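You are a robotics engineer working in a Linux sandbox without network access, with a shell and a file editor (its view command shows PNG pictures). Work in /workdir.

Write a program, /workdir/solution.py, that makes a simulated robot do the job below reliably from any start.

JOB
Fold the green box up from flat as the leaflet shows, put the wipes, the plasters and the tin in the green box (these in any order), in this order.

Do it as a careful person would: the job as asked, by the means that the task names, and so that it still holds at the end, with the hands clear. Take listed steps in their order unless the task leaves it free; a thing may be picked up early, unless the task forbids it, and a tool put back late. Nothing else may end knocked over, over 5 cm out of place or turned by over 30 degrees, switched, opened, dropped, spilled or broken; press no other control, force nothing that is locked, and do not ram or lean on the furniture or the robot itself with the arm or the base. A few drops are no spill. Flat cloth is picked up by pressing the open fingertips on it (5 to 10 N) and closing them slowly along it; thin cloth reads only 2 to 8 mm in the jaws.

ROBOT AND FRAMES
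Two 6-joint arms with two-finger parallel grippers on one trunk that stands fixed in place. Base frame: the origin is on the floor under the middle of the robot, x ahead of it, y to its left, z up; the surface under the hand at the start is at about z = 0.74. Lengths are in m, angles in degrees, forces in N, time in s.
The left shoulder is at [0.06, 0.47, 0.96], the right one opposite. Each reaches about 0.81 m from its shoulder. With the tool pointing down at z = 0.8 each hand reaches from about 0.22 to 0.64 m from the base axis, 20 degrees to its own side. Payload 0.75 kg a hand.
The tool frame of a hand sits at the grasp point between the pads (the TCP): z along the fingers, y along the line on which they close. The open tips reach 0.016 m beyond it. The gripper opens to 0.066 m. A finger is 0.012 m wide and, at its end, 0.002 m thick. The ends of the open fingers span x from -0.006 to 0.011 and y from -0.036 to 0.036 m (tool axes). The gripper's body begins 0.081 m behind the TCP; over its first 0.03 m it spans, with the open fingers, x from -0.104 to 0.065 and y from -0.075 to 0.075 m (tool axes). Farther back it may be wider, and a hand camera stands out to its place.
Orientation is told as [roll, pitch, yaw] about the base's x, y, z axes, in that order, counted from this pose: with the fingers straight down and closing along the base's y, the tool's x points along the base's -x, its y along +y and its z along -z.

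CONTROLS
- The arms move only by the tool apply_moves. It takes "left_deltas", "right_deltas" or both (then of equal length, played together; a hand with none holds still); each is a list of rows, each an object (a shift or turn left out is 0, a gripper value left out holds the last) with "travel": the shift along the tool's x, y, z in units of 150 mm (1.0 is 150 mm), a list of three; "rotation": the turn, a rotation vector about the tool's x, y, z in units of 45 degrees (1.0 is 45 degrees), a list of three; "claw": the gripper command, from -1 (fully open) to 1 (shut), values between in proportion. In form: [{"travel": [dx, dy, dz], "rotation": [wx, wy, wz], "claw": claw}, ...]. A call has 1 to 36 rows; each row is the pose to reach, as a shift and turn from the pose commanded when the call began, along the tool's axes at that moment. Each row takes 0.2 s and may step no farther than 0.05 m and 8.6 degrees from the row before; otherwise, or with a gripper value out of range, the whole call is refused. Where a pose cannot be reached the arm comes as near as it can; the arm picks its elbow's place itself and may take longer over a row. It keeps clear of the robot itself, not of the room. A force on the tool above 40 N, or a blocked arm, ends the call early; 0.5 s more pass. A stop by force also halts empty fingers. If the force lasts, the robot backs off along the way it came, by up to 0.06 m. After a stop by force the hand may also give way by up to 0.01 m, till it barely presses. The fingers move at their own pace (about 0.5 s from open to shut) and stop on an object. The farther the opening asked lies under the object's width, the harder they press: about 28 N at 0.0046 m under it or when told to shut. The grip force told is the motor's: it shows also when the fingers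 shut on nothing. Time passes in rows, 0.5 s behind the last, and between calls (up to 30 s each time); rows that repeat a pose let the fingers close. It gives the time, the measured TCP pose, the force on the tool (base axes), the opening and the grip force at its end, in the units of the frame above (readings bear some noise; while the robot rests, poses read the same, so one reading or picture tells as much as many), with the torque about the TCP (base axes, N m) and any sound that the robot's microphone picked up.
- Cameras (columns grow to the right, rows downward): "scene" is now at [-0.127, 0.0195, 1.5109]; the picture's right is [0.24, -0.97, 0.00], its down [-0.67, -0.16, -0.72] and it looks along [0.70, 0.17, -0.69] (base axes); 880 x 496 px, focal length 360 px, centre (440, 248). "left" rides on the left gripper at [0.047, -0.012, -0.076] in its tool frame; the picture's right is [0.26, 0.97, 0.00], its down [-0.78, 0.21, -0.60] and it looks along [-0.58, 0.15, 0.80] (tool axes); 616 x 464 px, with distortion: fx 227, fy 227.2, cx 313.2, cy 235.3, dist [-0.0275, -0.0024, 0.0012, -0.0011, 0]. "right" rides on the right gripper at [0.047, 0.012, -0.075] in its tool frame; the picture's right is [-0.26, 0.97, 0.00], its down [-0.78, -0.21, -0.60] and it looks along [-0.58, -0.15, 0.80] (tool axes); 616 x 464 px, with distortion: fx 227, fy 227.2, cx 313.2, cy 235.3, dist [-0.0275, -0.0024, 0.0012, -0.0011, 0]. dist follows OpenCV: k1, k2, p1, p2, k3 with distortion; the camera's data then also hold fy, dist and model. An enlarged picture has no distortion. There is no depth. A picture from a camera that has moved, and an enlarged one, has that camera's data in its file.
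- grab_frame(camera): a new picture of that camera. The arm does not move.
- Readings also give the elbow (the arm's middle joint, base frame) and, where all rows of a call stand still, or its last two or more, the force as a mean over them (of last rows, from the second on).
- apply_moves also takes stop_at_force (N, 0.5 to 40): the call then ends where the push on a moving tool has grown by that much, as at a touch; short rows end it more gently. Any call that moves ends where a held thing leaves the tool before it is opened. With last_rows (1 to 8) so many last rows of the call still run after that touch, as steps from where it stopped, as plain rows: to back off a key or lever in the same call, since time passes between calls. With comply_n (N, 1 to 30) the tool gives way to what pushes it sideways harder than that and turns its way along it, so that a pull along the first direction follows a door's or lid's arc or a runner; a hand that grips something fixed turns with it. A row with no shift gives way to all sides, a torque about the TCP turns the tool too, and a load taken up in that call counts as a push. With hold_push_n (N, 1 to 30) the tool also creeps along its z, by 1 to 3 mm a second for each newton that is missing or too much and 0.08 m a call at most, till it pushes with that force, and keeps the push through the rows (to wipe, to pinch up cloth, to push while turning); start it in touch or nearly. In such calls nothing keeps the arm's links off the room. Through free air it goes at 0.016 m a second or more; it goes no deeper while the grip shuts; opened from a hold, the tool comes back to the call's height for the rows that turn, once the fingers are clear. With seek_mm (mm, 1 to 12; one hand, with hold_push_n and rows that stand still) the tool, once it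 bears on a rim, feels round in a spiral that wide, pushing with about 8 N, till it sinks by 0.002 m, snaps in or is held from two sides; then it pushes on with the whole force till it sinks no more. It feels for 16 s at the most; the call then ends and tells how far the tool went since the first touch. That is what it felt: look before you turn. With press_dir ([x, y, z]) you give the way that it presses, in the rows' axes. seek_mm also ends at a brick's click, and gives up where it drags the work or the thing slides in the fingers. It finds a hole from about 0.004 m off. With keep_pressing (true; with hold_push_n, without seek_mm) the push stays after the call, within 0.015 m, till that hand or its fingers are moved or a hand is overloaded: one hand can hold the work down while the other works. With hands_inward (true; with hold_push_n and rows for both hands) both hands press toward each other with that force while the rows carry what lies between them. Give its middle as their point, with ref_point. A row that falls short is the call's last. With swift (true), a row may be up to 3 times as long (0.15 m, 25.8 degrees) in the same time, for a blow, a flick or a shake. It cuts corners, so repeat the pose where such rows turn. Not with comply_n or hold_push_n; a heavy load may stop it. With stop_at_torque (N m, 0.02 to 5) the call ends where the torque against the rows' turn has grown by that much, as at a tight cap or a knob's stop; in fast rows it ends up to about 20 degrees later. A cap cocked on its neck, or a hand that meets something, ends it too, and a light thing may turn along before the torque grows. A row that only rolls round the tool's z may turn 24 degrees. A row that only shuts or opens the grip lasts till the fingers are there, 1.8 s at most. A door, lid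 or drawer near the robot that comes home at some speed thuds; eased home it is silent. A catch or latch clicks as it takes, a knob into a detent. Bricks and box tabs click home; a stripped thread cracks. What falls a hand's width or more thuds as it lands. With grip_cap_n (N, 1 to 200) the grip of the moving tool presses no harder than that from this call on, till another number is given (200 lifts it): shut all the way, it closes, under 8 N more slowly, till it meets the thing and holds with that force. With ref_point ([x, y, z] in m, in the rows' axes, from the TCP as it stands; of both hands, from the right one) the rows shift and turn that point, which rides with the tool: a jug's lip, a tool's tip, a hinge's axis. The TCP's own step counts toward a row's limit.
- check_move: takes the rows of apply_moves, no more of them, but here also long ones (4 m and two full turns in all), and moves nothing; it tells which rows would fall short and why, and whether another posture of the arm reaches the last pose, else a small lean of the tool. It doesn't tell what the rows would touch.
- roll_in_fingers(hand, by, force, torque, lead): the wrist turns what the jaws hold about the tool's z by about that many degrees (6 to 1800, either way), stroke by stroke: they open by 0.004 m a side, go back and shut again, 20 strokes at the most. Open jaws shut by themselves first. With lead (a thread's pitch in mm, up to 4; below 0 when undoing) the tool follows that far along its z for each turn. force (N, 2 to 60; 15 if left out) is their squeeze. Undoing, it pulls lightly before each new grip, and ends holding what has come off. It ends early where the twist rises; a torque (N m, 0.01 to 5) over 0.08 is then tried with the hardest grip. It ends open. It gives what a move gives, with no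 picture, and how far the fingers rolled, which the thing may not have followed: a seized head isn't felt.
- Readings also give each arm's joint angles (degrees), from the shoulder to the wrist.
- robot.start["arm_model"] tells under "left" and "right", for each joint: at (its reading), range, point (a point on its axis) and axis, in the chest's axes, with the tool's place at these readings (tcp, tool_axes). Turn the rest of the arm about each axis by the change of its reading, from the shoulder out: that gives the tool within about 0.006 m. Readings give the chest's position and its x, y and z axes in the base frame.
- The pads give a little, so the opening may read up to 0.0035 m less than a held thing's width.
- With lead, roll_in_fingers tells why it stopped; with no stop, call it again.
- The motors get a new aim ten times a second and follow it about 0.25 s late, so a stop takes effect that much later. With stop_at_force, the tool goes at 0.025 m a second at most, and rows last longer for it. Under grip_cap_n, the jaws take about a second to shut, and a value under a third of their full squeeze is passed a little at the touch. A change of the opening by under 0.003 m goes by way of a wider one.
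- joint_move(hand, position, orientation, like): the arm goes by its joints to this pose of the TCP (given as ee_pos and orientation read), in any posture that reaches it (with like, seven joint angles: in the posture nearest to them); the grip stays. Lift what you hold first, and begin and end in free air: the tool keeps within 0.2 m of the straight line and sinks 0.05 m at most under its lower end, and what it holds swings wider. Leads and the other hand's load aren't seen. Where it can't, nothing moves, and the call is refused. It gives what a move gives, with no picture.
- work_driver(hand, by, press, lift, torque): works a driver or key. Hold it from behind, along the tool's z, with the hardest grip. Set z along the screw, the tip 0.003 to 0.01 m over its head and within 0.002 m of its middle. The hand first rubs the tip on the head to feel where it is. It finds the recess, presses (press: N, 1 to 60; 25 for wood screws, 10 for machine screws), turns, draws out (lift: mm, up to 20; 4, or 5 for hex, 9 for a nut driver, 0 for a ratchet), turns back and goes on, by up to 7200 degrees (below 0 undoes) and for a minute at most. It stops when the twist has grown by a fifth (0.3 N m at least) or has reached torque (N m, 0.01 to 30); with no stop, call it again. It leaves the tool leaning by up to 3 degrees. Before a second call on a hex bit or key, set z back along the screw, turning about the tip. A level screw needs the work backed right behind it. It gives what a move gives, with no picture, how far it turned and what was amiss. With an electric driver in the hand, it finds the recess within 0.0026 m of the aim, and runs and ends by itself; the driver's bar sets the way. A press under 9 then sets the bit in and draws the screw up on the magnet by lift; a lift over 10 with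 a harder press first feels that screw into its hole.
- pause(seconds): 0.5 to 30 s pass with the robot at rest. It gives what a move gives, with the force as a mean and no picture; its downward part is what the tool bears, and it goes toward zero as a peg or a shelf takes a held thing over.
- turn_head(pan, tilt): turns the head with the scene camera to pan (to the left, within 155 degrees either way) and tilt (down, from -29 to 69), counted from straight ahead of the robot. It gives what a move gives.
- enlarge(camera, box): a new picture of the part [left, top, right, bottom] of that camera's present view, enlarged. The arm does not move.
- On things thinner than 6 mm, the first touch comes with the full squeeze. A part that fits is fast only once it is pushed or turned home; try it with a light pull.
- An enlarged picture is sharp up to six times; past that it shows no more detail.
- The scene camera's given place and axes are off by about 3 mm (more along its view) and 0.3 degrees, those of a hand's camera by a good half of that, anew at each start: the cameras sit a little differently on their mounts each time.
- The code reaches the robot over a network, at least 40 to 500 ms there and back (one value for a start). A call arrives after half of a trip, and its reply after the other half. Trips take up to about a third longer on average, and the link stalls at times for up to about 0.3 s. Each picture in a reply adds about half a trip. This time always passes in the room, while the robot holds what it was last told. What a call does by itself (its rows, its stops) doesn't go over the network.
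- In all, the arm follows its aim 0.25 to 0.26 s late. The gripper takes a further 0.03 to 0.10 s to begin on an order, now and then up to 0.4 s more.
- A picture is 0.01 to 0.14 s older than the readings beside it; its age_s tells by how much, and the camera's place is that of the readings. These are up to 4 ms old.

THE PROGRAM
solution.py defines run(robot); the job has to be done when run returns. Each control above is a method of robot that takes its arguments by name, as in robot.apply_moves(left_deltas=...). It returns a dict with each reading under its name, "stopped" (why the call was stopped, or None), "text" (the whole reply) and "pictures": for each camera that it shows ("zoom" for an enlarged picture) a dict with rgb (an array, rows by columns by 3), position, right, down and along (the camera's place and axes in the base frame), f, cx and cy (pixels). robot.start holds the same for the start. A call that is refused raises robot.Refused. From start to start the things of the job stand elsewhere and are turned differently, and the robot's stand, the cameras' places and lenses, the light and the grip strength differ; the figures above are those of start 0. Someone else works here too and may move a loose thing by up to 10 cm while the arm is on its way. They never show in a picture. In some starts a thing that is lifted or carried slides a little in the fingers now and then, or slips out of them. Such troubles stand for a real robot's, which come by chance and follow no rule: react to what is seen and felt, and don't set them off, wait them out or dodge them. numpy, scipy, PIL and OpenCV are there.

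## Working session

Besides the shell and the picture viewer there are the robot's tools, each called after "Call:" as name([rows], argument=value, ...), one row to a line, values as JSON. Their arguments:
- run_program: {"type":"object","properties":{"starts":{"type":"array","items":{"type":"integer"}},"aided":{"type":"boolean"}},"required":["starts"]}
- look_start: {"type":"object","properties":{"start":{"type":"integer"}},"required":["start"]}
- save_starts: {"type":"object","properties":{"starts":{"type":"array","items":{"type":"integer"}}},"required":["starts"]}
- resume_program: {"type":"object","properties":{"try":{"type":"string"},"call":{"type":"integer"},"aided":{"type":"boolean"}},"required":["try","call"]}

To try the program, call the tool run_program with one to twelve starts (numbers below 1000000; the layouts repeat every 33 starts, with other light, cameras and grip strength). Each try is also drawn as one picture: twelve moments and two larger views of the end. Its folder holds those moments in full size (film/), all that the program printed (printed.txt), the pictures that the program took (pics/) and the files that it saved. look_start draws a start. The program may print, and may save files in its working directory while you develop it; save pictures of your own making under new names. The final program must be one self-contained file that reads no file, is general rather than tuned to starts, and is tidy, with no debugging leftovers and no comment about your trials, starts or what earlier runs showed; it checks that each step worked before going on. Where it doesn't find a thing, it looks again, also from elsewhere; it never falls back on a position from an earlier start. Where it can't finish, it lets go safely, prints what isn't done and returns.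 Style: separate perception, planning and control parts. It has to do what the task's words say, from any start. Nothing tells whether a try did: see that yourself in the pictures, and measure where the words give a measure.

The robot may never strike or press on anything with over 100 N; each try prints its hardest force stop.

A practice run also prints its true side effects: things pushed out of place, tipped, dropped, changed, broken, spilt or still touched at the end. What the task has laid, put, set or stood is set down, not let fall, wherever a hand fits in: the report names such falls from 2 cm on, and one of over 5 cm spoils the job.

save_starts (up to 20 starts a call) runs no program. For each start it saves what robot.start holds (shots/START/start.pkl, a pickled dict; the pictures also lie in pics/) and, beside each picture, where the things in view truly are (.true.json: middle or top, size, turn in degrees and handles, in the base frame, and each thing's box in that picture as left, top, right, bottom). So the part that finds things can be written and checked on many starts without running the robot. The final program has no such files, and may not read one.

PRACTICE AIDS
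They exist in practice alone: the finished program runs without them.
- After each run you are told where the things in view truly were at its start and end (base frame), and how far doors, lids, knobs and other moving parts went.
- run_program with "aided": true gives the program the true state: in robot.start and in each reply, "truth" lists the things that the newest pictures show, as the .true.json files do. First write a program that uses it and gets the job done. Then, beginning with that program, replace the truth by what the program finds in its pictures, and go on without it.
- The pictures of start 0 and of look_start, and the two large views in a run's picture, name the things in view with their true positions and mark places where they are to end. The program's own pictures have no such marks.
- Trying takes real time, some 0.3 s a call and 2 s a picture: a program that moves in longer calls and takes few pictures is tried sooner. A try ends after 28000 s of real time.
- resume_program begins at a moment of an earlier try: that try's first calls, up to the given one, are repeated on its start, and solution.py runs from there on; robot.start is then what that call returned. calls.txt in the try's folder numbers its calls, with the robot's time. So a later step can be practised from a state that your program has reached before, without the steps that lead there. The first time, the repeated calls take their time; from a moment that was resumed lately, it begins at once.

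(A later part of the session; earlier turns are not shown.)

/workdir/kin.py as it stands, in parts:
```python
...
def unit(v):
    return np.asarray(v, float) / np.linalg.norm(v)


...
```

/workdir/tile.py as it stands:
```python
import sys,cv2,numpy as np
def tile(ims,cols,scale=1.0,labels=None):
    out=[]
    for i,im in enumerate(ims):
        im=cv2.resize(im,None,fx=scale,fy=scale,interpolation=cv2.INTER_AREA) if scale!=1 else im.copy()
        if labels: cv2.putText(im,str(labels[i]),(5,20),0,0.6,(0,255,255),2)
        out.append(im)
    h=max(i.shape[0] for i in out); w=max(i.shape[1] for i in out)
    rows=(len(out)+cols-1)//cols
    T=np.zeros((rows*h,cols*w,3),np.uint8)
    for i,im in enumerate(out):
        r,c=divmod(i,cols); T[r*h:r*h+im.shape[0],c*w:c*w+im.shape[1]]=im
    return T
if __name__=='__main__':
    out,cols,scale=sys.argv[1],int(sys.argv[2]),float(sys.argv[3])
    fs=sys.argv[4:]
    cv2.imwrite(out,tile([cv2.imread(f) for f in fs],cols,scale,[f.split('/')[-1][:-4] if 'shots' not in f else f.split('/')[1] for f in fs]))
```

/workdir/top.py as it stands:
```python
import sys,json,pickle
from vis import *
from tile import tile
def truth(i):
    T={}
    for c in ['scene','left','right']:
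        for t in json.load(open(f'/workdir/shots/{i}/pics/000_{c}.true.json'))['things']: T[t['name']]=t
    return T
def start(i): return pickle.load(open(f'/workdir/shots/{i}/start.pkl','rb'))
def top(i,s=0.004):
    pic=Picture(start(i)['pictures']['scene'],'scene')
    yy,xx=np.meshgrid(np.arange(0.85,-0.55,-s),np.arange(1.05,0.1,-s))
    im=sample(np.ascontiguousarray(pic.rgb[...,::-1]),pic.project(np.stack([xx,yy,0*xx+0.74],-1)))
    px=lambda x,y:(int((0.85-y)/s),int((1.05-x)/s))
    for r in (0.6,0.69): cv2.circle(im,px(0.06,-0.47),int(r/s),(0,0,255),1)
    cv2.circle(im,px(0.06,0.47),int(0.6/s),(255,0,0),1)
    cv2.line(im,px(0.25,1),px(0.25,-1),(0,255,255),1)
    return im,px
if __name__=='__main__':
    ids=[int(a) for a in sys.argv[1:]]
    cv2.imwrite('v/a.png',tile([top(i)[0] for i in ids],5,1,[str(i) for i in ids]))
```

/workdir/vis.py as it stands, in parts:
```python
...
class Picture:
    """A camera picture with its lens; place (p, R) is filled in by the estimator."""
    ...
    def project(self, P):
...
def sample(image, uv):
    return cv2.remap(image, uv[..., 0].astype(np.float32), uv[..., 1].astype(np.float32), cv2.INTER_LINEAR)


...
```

View /workdir/v/a.png

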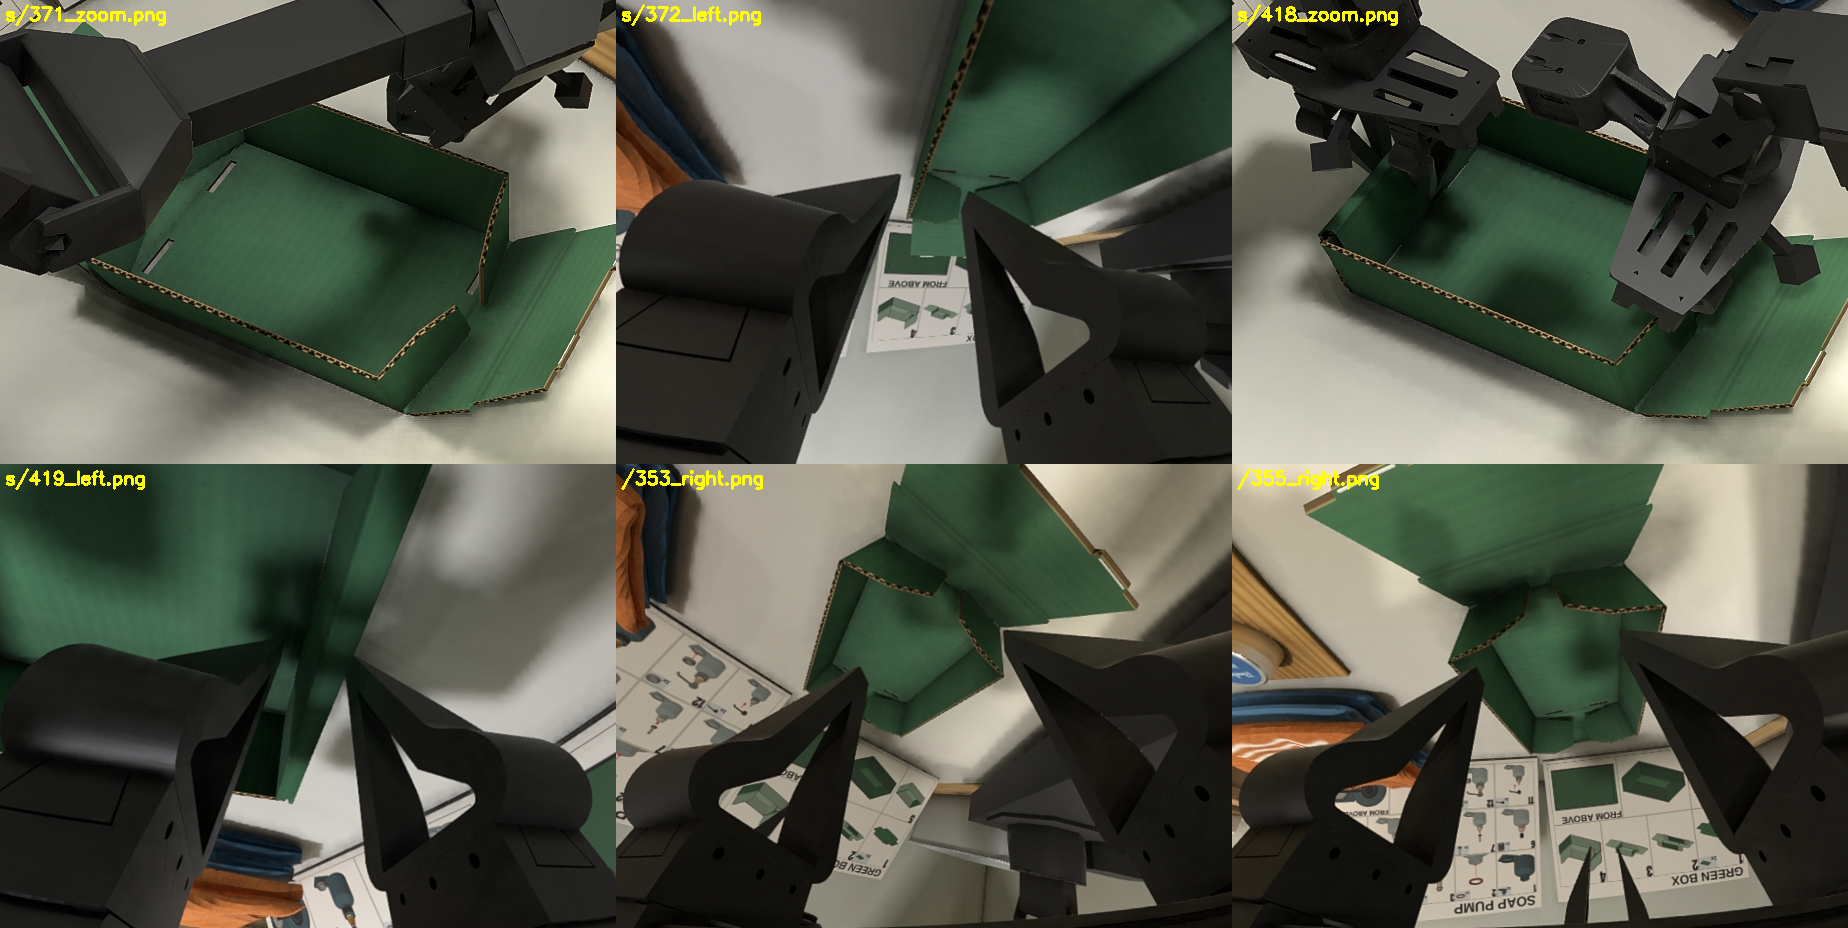

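```bash
cd /workdir && python3 - <<'E'
from top import *
np.set_printoptions(precision=3,suppress=True,linewidth=200)
s=start(0); print([(j['range']) for j in s['arm_model']['left']['joints']] if 'joints' in s['arm_model']['left'] else s['arm_model']['left'])
print([(j['range']) for j in s['arm_model']['right']['joints']])
im=cv2.imread('runs/046_start9/pics/371_zoom.png')[16:480,132:748,::-1].astype(float)
def prof(im,p,t,n=9):
    t=unit(t); nr=np.array([t[1],-t[0]]); S=np.array(p)+np.arange(-n,n+1)[:,None,None]*nr+np.arange(-8,9)[None,:,None]*t
    print(np.round(sample(im.astype('f4'),S).mean(1)).astype(int).T)
prof(im,(240,323),(290,117)); prof(im,(400,137),(200,72))
im=cv2.imread('runs/042_start9/pics/353_right.png')[...,::-1].astype(float); prof(im,(270,120),(90,32),6)
# finger profile
d=s['pictures']['left']; pic=Picture(d,'left'); p=np.array(s['left_ee_pos']); R=rpy(*s['left_orientation'])
zz,yy=np.meshgrid(np.arange(-0.075,0.025,0.00025),np.arange(-0.08,0.08,0.00025),indexing='ij')
out=sample(np.ascontiguousarray(pic.rgb[...,::-1]),pic.project(np.stack([0*yy+0.010,yy,zz],-1)@R.T+p)); out=np.clip(out*2.5,0,255).astype('u1')
for z in range(-70,21,10):
    for y in range(-80,81,10): cv2.circle(out,((y+80)*4,(z+75)*4),1,(0,0,255),-1)
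pic=Picture(start(6)['pictures']['scene'],'scene'); o2=cv2.resize(cv2.imread('runs/048_start9/pics/418_zoom.png')[60:260,130:450],None,fx=2,fy=2)
cv2.imwrite('v/a.png',np.hstack([out,np.clip(o2*1.8,0,255).astype('u1')]))
E
```

```text
{'at': [12.07, -12.35, 0.0, 100.17, -0.09, 93.0, 11.98], 'range': [[-175.0, 175.0], [-104.0, 70.0], [0.0, 0.0], [2.0, 178.0], [-175.0, 175.0], [-105.0, 126.0], [-175.0, 175.0]], 'point': [[0.06, 0.47, -0.048], [0.06, 0.47, 0.0], [0.06, 0.47, 0.0], [0.0541, 0.4713, 0.3058], [0.2496, 0.4295, 0.3134], [0.3473, 0.4086, 0.3172], [0.3459, 0.409, 0.2125]], 'axis': [[0.0, 0.0, -1.0], [0.2091, 0.9779, 0.0], [0.0, 0.0, 0.0], [0.2091, 0.9779, 0.0], [-0.9772, 0.209, -0.0381], [0.2091, 0.9779, 0.0015], [0.0137, -0.0045, 0.9999]], 'slides': [False, False, False, False, False, False, False], 'tcp': [0.3446, 0.4095, 0.1175], 'tool_axes': [[-0.9999, 0.0007, 0.0129], [0.0008, 1.0, 0.0045], [-0.0129, 0.0045, -0.9999]]}Traceback (most recent call last):
  File "<stdin>", line 4, in <module>
KeyError: 'joints'
```

View /workdir/v/a.png

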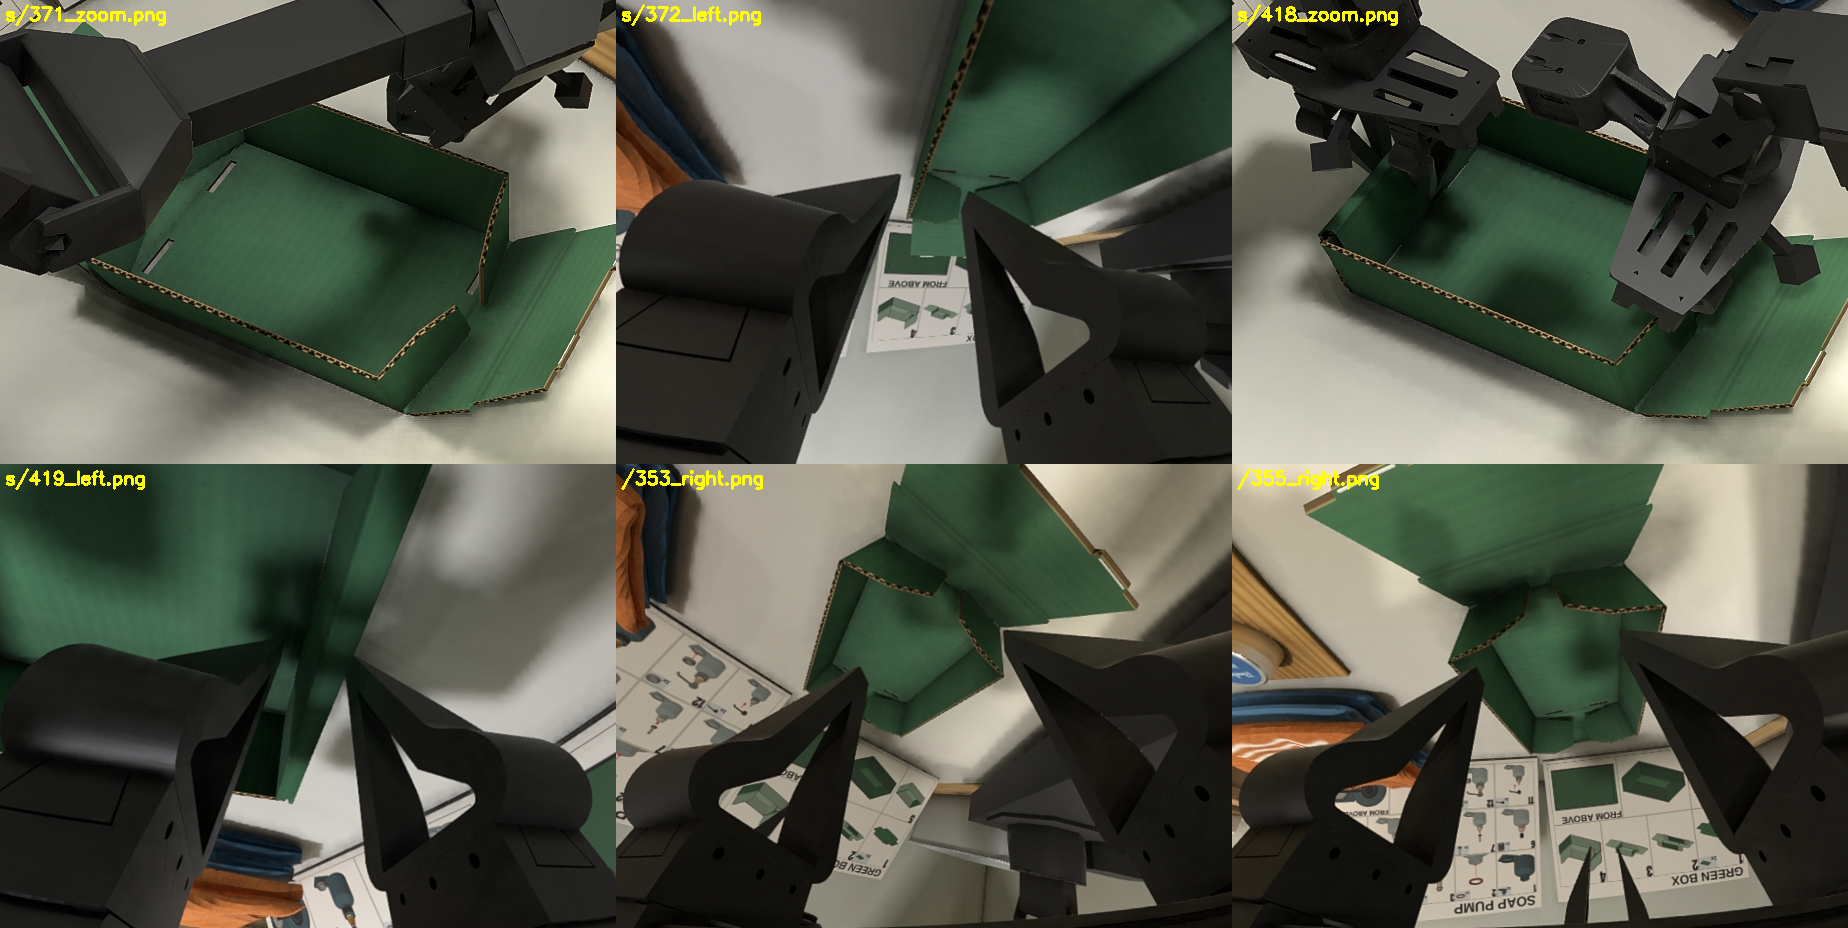

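```bash
cd /workdir && python3 - <<'E'
from top import *
np.set_printoptions(precision=3,suppress=True,linewidth=200)
s=start(0); print(s['arm_model']['right']['range'])
im=cv2.imread('runs/046_start9/pics/371_zoom.png')[16:480,132:748,::-1].astype(float)
def prof(im,p,t,n=9):
    t=unit(t); nr=np.array([t[1],-t[0]]); S=np.array(p)+np.arange(-n,n+1)[:,None,None]*nr+np.arange(-8,9)[None,:,None]*t
    print(np.round(sample(im.astype('f4'),S).mean(1)).astype(int).T)
prof(im,(240,323),(290,117)); prof(im,(400,137),(200,72))
im=cv2.imread('runs/042_start9/pics/353_right.png')[...,::-1].astype(float); prof(im,(270,120),(90,32),6)
d=s['pictures']['left']; pic=Picture(d,'left'); p=np.array(s['left_ee_pos']); R=rpy(*s['left_orientation'])
zz,yy=np.meshgrid(np.arange(-0.075,0.025,0.00025),np.arange(-0.08,0.08,0.00025),indexing='ij')
out=sample(np.ascontiguousarray(pic.rgb[...,::-1]),pic.project(np.stack([0*yy+0.010,yy,zz],-1)@R.T+p)); out=np.clip(out*2.5,0,255).astype('u1')
for z in range(-70,21,10):
    for y in range(-80,81,10): cv2.circle(out,((y+80)*4,(z+75)*4),1,(0,0,255),-1)
cv2.imwrite('v/a.png',out)
E
```

```text
[[-175.0, 175.0], [-104.0, 70.0], [0.0, 0.0], [2.0, 178.0], [-175.0, 175.0], [-105.0, 126.0], [-175.0, 175.0]]
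[[26 26 27 27 28 30 32 39 47 48 38 44 75 79 61 55 54 54 55]
 [44 44 45 46 47 48 47 48 47 41 29 34 70 87 82 84 85 85 85]
 [26 26 28 29 29 30 29 31 32 28 16 20 50 64 59 61 62 62 62]]
[[ 20  21  21  21  21  21  21  22  23  37  80  48  41  81 116  60  24  22  22]
 [ 38  39  39  39  39  38  39  39  36  43  75  38  33  75 114  61  28  27  27]
 [ 22  22  22  23  23  23  23  23  19  24  56  23  21  64 104  53  21  20  20]]
[[48 47 47 50 61 79 79 65 68 70 48 32 29]
 [73 73 72 71 74 80 71 54 60 70 59 50 50]
 [51 51 50 48 50 56 48 33 39 48 36 28 29]]
```

View /workdir/v/a.png

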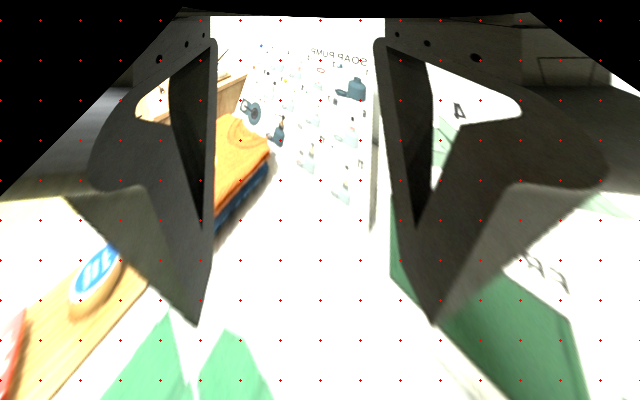

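```bash
cd /workdir
grep -n "def overbend" -A22 ex.py | cut -c1-260; cut -c1-250 runs/017_start9/printed.txt | head -24; cut -c1-200 runs/034_start9/printed.txt | head; cut -c1-200 runs/037_start9/printed.txt | head -20
```

```text
42:def overbend(g,n,top,r=0.055):
43-    b=truth_box(g); sy=-1 if n=='F' else 1; a0=ang(g,n)
44-    P=lambda a,f=0:grasp_pose(b,n,[0,sy*(0.0615+r),0],[0,-sy,0],f,**{n:a})
45-    f=best_flip([P(a) for a in (a0,90,top)])
46-    approach(g,*P(a0,f),claw=claw_for(0.03),back=0.05)
47-    g.go(H,*P(a0,f),claw=1,grip_cap_n=200,quiet=True); L=[lg(g,n)]
48-    for a in np.linspace(a0,top,4)[1:]:
49-        g.path(H,[(*P(x,f),None) for x in np.linspace(a-(top-a0)/3,a,6)[1:]],quiet=True); L.append(lg(g,n))
50-    g.snap(H,'over')
51-    rest=(top-22)*2/3
52-    g.path(H,[(*P(x,f),None) for x in np.linspace(top,rest,10)[1:]],quiet=True); L.append(lg(g,n))
53-    p,R=P(rest,f); g.go(H,p,R,claw=claw_for(0.03),quiet=True); g.go(H,p-R[:,2]*0.05,R,quiet=True)
54-    print('over',' '.join(L),'->',g.truth())
55-def drag(g,x,y,yaw,d=0.004):
56-    b=truth_box(g); R=pick(H,b.p,frame(-Z,b.R[:,1])); top=b.p+Z*(CARD/2+TIP)
57-    approach(g,top+Z*0.005,R); g.go(H,top-Z*d,R)
58-    g.go(H,np.r_[x,y,top[2]-d],rot(Z,yaw-b.yaw)@R,step=0.01,deg=3); up(g,0.03); print('drag',g.truth())
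59-def ear(g,n,top=140,r=0.036,depth=0.004):
60-    b=truth_box(g); sy=-1 if n[1]=='F' else 1; sx=-1 if n[0]=='L' else 1; a0=ang(g,n)
61-    P=lambda a,f=0:grasp_pose(b,n,[sx*(0.095+r),sy*(0.114-depth),0],[0,-sy,0],f,**{n:a})
62-    f=best_flip([P(a) for a in np.linspace(a0,top,5)])
63-    approach(g,*P(a0,f),claw=claw_for(0.02),back=0.05)
64-    g.go(H,*P(a0,f),claw=1,grip_cap_n=200,quiet=True); L=[lg(g,n,n[1])]
--
72:def overbend(g,n,top,lean=38,r=0.047,cap=12):
73-    b=truth_box(g); sy=-1 if n=='F' else 1; a0=ang(g,n)
74-    def P(a,f=0):
75-        R=grasp_pose(b,n,[0,0,0],[0,-sy,0],f,**{n:min(a,90+lean)})[1]
76-        return b.with_angles(**{n:a}).point(n,[0,sy*(0.0615+r),0])-R[:,2]*TIP-R[:,0]*0.004,R
77-    f=best_flip([P(a) for a in (a0,90,top)])
78-    approach(g,*P(a0,f),claw=claw_for(0.03),back=0.05)
79-    g.go(H,*P(a0,f),claw=1,grip_cap_n=cap,quiet=True); L=[lg(g,n)]; last=a0
80-    for a in (90,90+lean,(90+lean+top)/2,top):
81-        g.path(H,[(*P(x,f),None) for x in np.linspace(last,a,6)[1:]],quiet=True); L.append(lg(g,n)+' t%g'%g.T['green box']['tilt']); last=a
82-    g.snap(H,'over')
83-    rest=0.58*top-6.5+8
84-    g.path(H,[(*P(x,f),None) for x in np.linspace(top,rest,12)[1:]],quiet=True); L.append(lg(g,n))
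85-    p,R=P(rest,f); g.go(H,p,R,claw=claw_for(0.04),quiet=True); g.go(H,p-R[:,2]*0.05,R,quiet=True)
86-    print('over',' '.join(L),'->',g.truth())
87-def ear(g,n,top=155,r=0.039,depth=0.002):
88-    b=truth_box(g); sy=-1 if n[1]=='F' else 1; sx=-1 if n[0]=='L' else 1; a0=ang(g,n)
89-    P=lambda a,f=0:grasp_pose(b,n,[sx*(0.095+r),sy*(0.114-depth),0],[0,-sy,0],f,**{n:a})
90-    f=best_flip([P(a) for a in np.linspace(a0,top,5)])
91-    approach(g,*P(a0,f),claw=claw_for(0.024),back=0.05)
92-    g.go(H,*P(a0,f),claw=1,grip_cap_n=200,quiet=True); L=[lg(g,n,n[1])]
93-    g.path(H,[(*P(x,f),None) for x in np.linspace(a0,top,22)[1:]],quiet=True); L.append(lg(g,n,n[1])+' y%g'%g.T['green box']['yaw'])
94-    rest=0.58*top-6.5+8
   snap start | [0.386, 0.22, 0.741] -55.0 t0 F=57.2 B=70.6 LF=-1.1 RF=-1.1 LB=-1.4 Ro=0.6
   snap over | [0.387, 0.222, 0.741] -55.0 t0 F=142.8 B=70.4 LF=-12.6 RF=-12.6 LB=-1.4
over 56.7|2.4/14/3 88.3|2.4/12/3 t0 126.6|2.6/11/4 t0 135.4|3.1/14/11 t0 142.2|4.4/13/18 t0 91.8|2.3/11/8 -> | [0.387, 0.221, 0.741] -55.0 t0 F=81.8 B=70.4 LF=-1.2 RF=-1.2 LB=-1.4
   snap over | [0.386, 0.218, 0.741] -55.0 t0 F=81.6 B=140.9 LF=-1.2 RF=-1.2 LB=-8.5 RB=-8.5
over 70.2|2.1/10/4 88|2.5/11/8 t0 125.3|2.6/11/2 t0 132.8|2.9/11/9 t0 140.4|4.0/13/15 t0 91.3|2.5/11/2 -> | [0.383, 0.223, 0.741] -55.0 t0 F=81.5 B=80.4 LF=-1.2 RF=-1.2 LB=-1.3 RB=-1.2
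== saved walls at call 155
ear -0.9/81.3|1.9/31/6 144.4/88.9|2.8/32/8 y-44 82/83.4|1.8/31/3 -> | [0.359, 0.223, 0.742] -45.0 t0 F=80.8 B=80.2 LF=-1.1 RF=74.9 LB=-1.2 RB=-1.2
   snap RF | [0.359, 0.223, 0.742] -45.0 t0 F=80.8 B=80.2 LF=-1.1 RF=74.9 LB=-1.2 RB=-1.2
ear -1.7/80|1.6/31/4 145/83.5|1.9/31/8 y-54 82.7/80.8|2.1/31/1 -> | [0.36, 0.241, 0.741] -54.0 t0 F=80.8 B=80.5 LF=-1.1 RF=74.7 LB=-1.2 RB=75.7
   snap RB | [0.36, 0.241, 0.741] -54.0 t0 F=80.8 B=80.5 LF=-1.1 RF=74.7 LB=-1.2 RB=75.7
181 t 290.1 l tip [-126.   -71.4   47.4] err [-0.9 -5.2 12.1] [-1.2 -0.3 -0.1] F [0.0, 0.3, 0.7] w 0.0241 0.0  [('left hand out of reach, approached as far as the arm can', "row 2 (row 2: the arm would meet the robot's body; short by 0.01 m and 0.0 d
Traceback (most recent call last):
  File "solution.py", line 12, in run
    ear(g,n); g.snap(H,n)
    ~~~^^^^^
  File "/workdir/ex.py", line 91, in ear
    approach(g,*P(a0,f),claw=claw_for(0.024),back=0.05)
    ~~~~~~~~^^^^^^^^^^^^^^^^^^^^^^^^^^^^^^^^^^^^^^^^^^^
  File "/workdir/ex.py", line 10, in approach
    g.free(H,p-R[:,2]*back,R,claw=claw,quiet=True); g.go(H,p,R,quiet=True); g.settle(H,p,R,quiet=True)
27 pinch 0.7|55.3/18/20 45.3|54.4/18/18 -> 18|66.2/0/-3
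33 pinch 18.9|53.9/6/11 67.8|48.7/8/6 -> 32|65.9/0/-2
41 pinch 32.2|48.2/6/14 34.1|44.3/0/3 -> 34|66.1/0/-2
45 close 110.9|6.7/0/9 -> | [0.376, 0.252, 0.741] -70.0 t0 F=0.6 B=56.8
56 over 56.6|2.1/14/1 128.1|2.2/14/13 66.6|23.1/0/2 57|23.1/0/1 -> | [0.332, 0.239, 0.741] -72.0 t0 F=0.6 B=57
INT left hand out of reach, approached as far as the arm can: row 2 (row 2: the arm would meet the robot
52 grasp  A(22,38.5) B(24,37.1) e -1.3 0.1 slid 0 56.7/0.6|2.5/8/0 tilt 0
53 arc  A(-32,30.9) B(-30,33.0) e 0.5 1.8 slid -2 134.7/0.6|2.7/8/4 tilt 0
54 cock  A(-35,27.5) B(-33,29.5) e 5.4 8.1 slid -2 139.4/0.6|2.7/8/14 tilt 0
55 open  A(-49,13.2) B(-32,28.3) e 6.2 7.4 slid -2 139.5/0.6|23.1/3/6 tilt 0
56 land  A(-69,7.9) B(-30,26.6) e 7.3 7.9 slid -3 140.4/0.6|42.7/3/7 tilt 0
57 flat  A(-39,1.0) B(3,1.1) e 1.7 1.2 slid -46 87.1/0.5|41.5/0/6 tilt 0
58 back  A(9,44.9) B(51,44.8) e -1.6 0.1 slid -47 76.7/0.5|41.8/0/0 tilt 0
| [0.333, 0.233, 0.741] -67.0 t0 B=76.6
```

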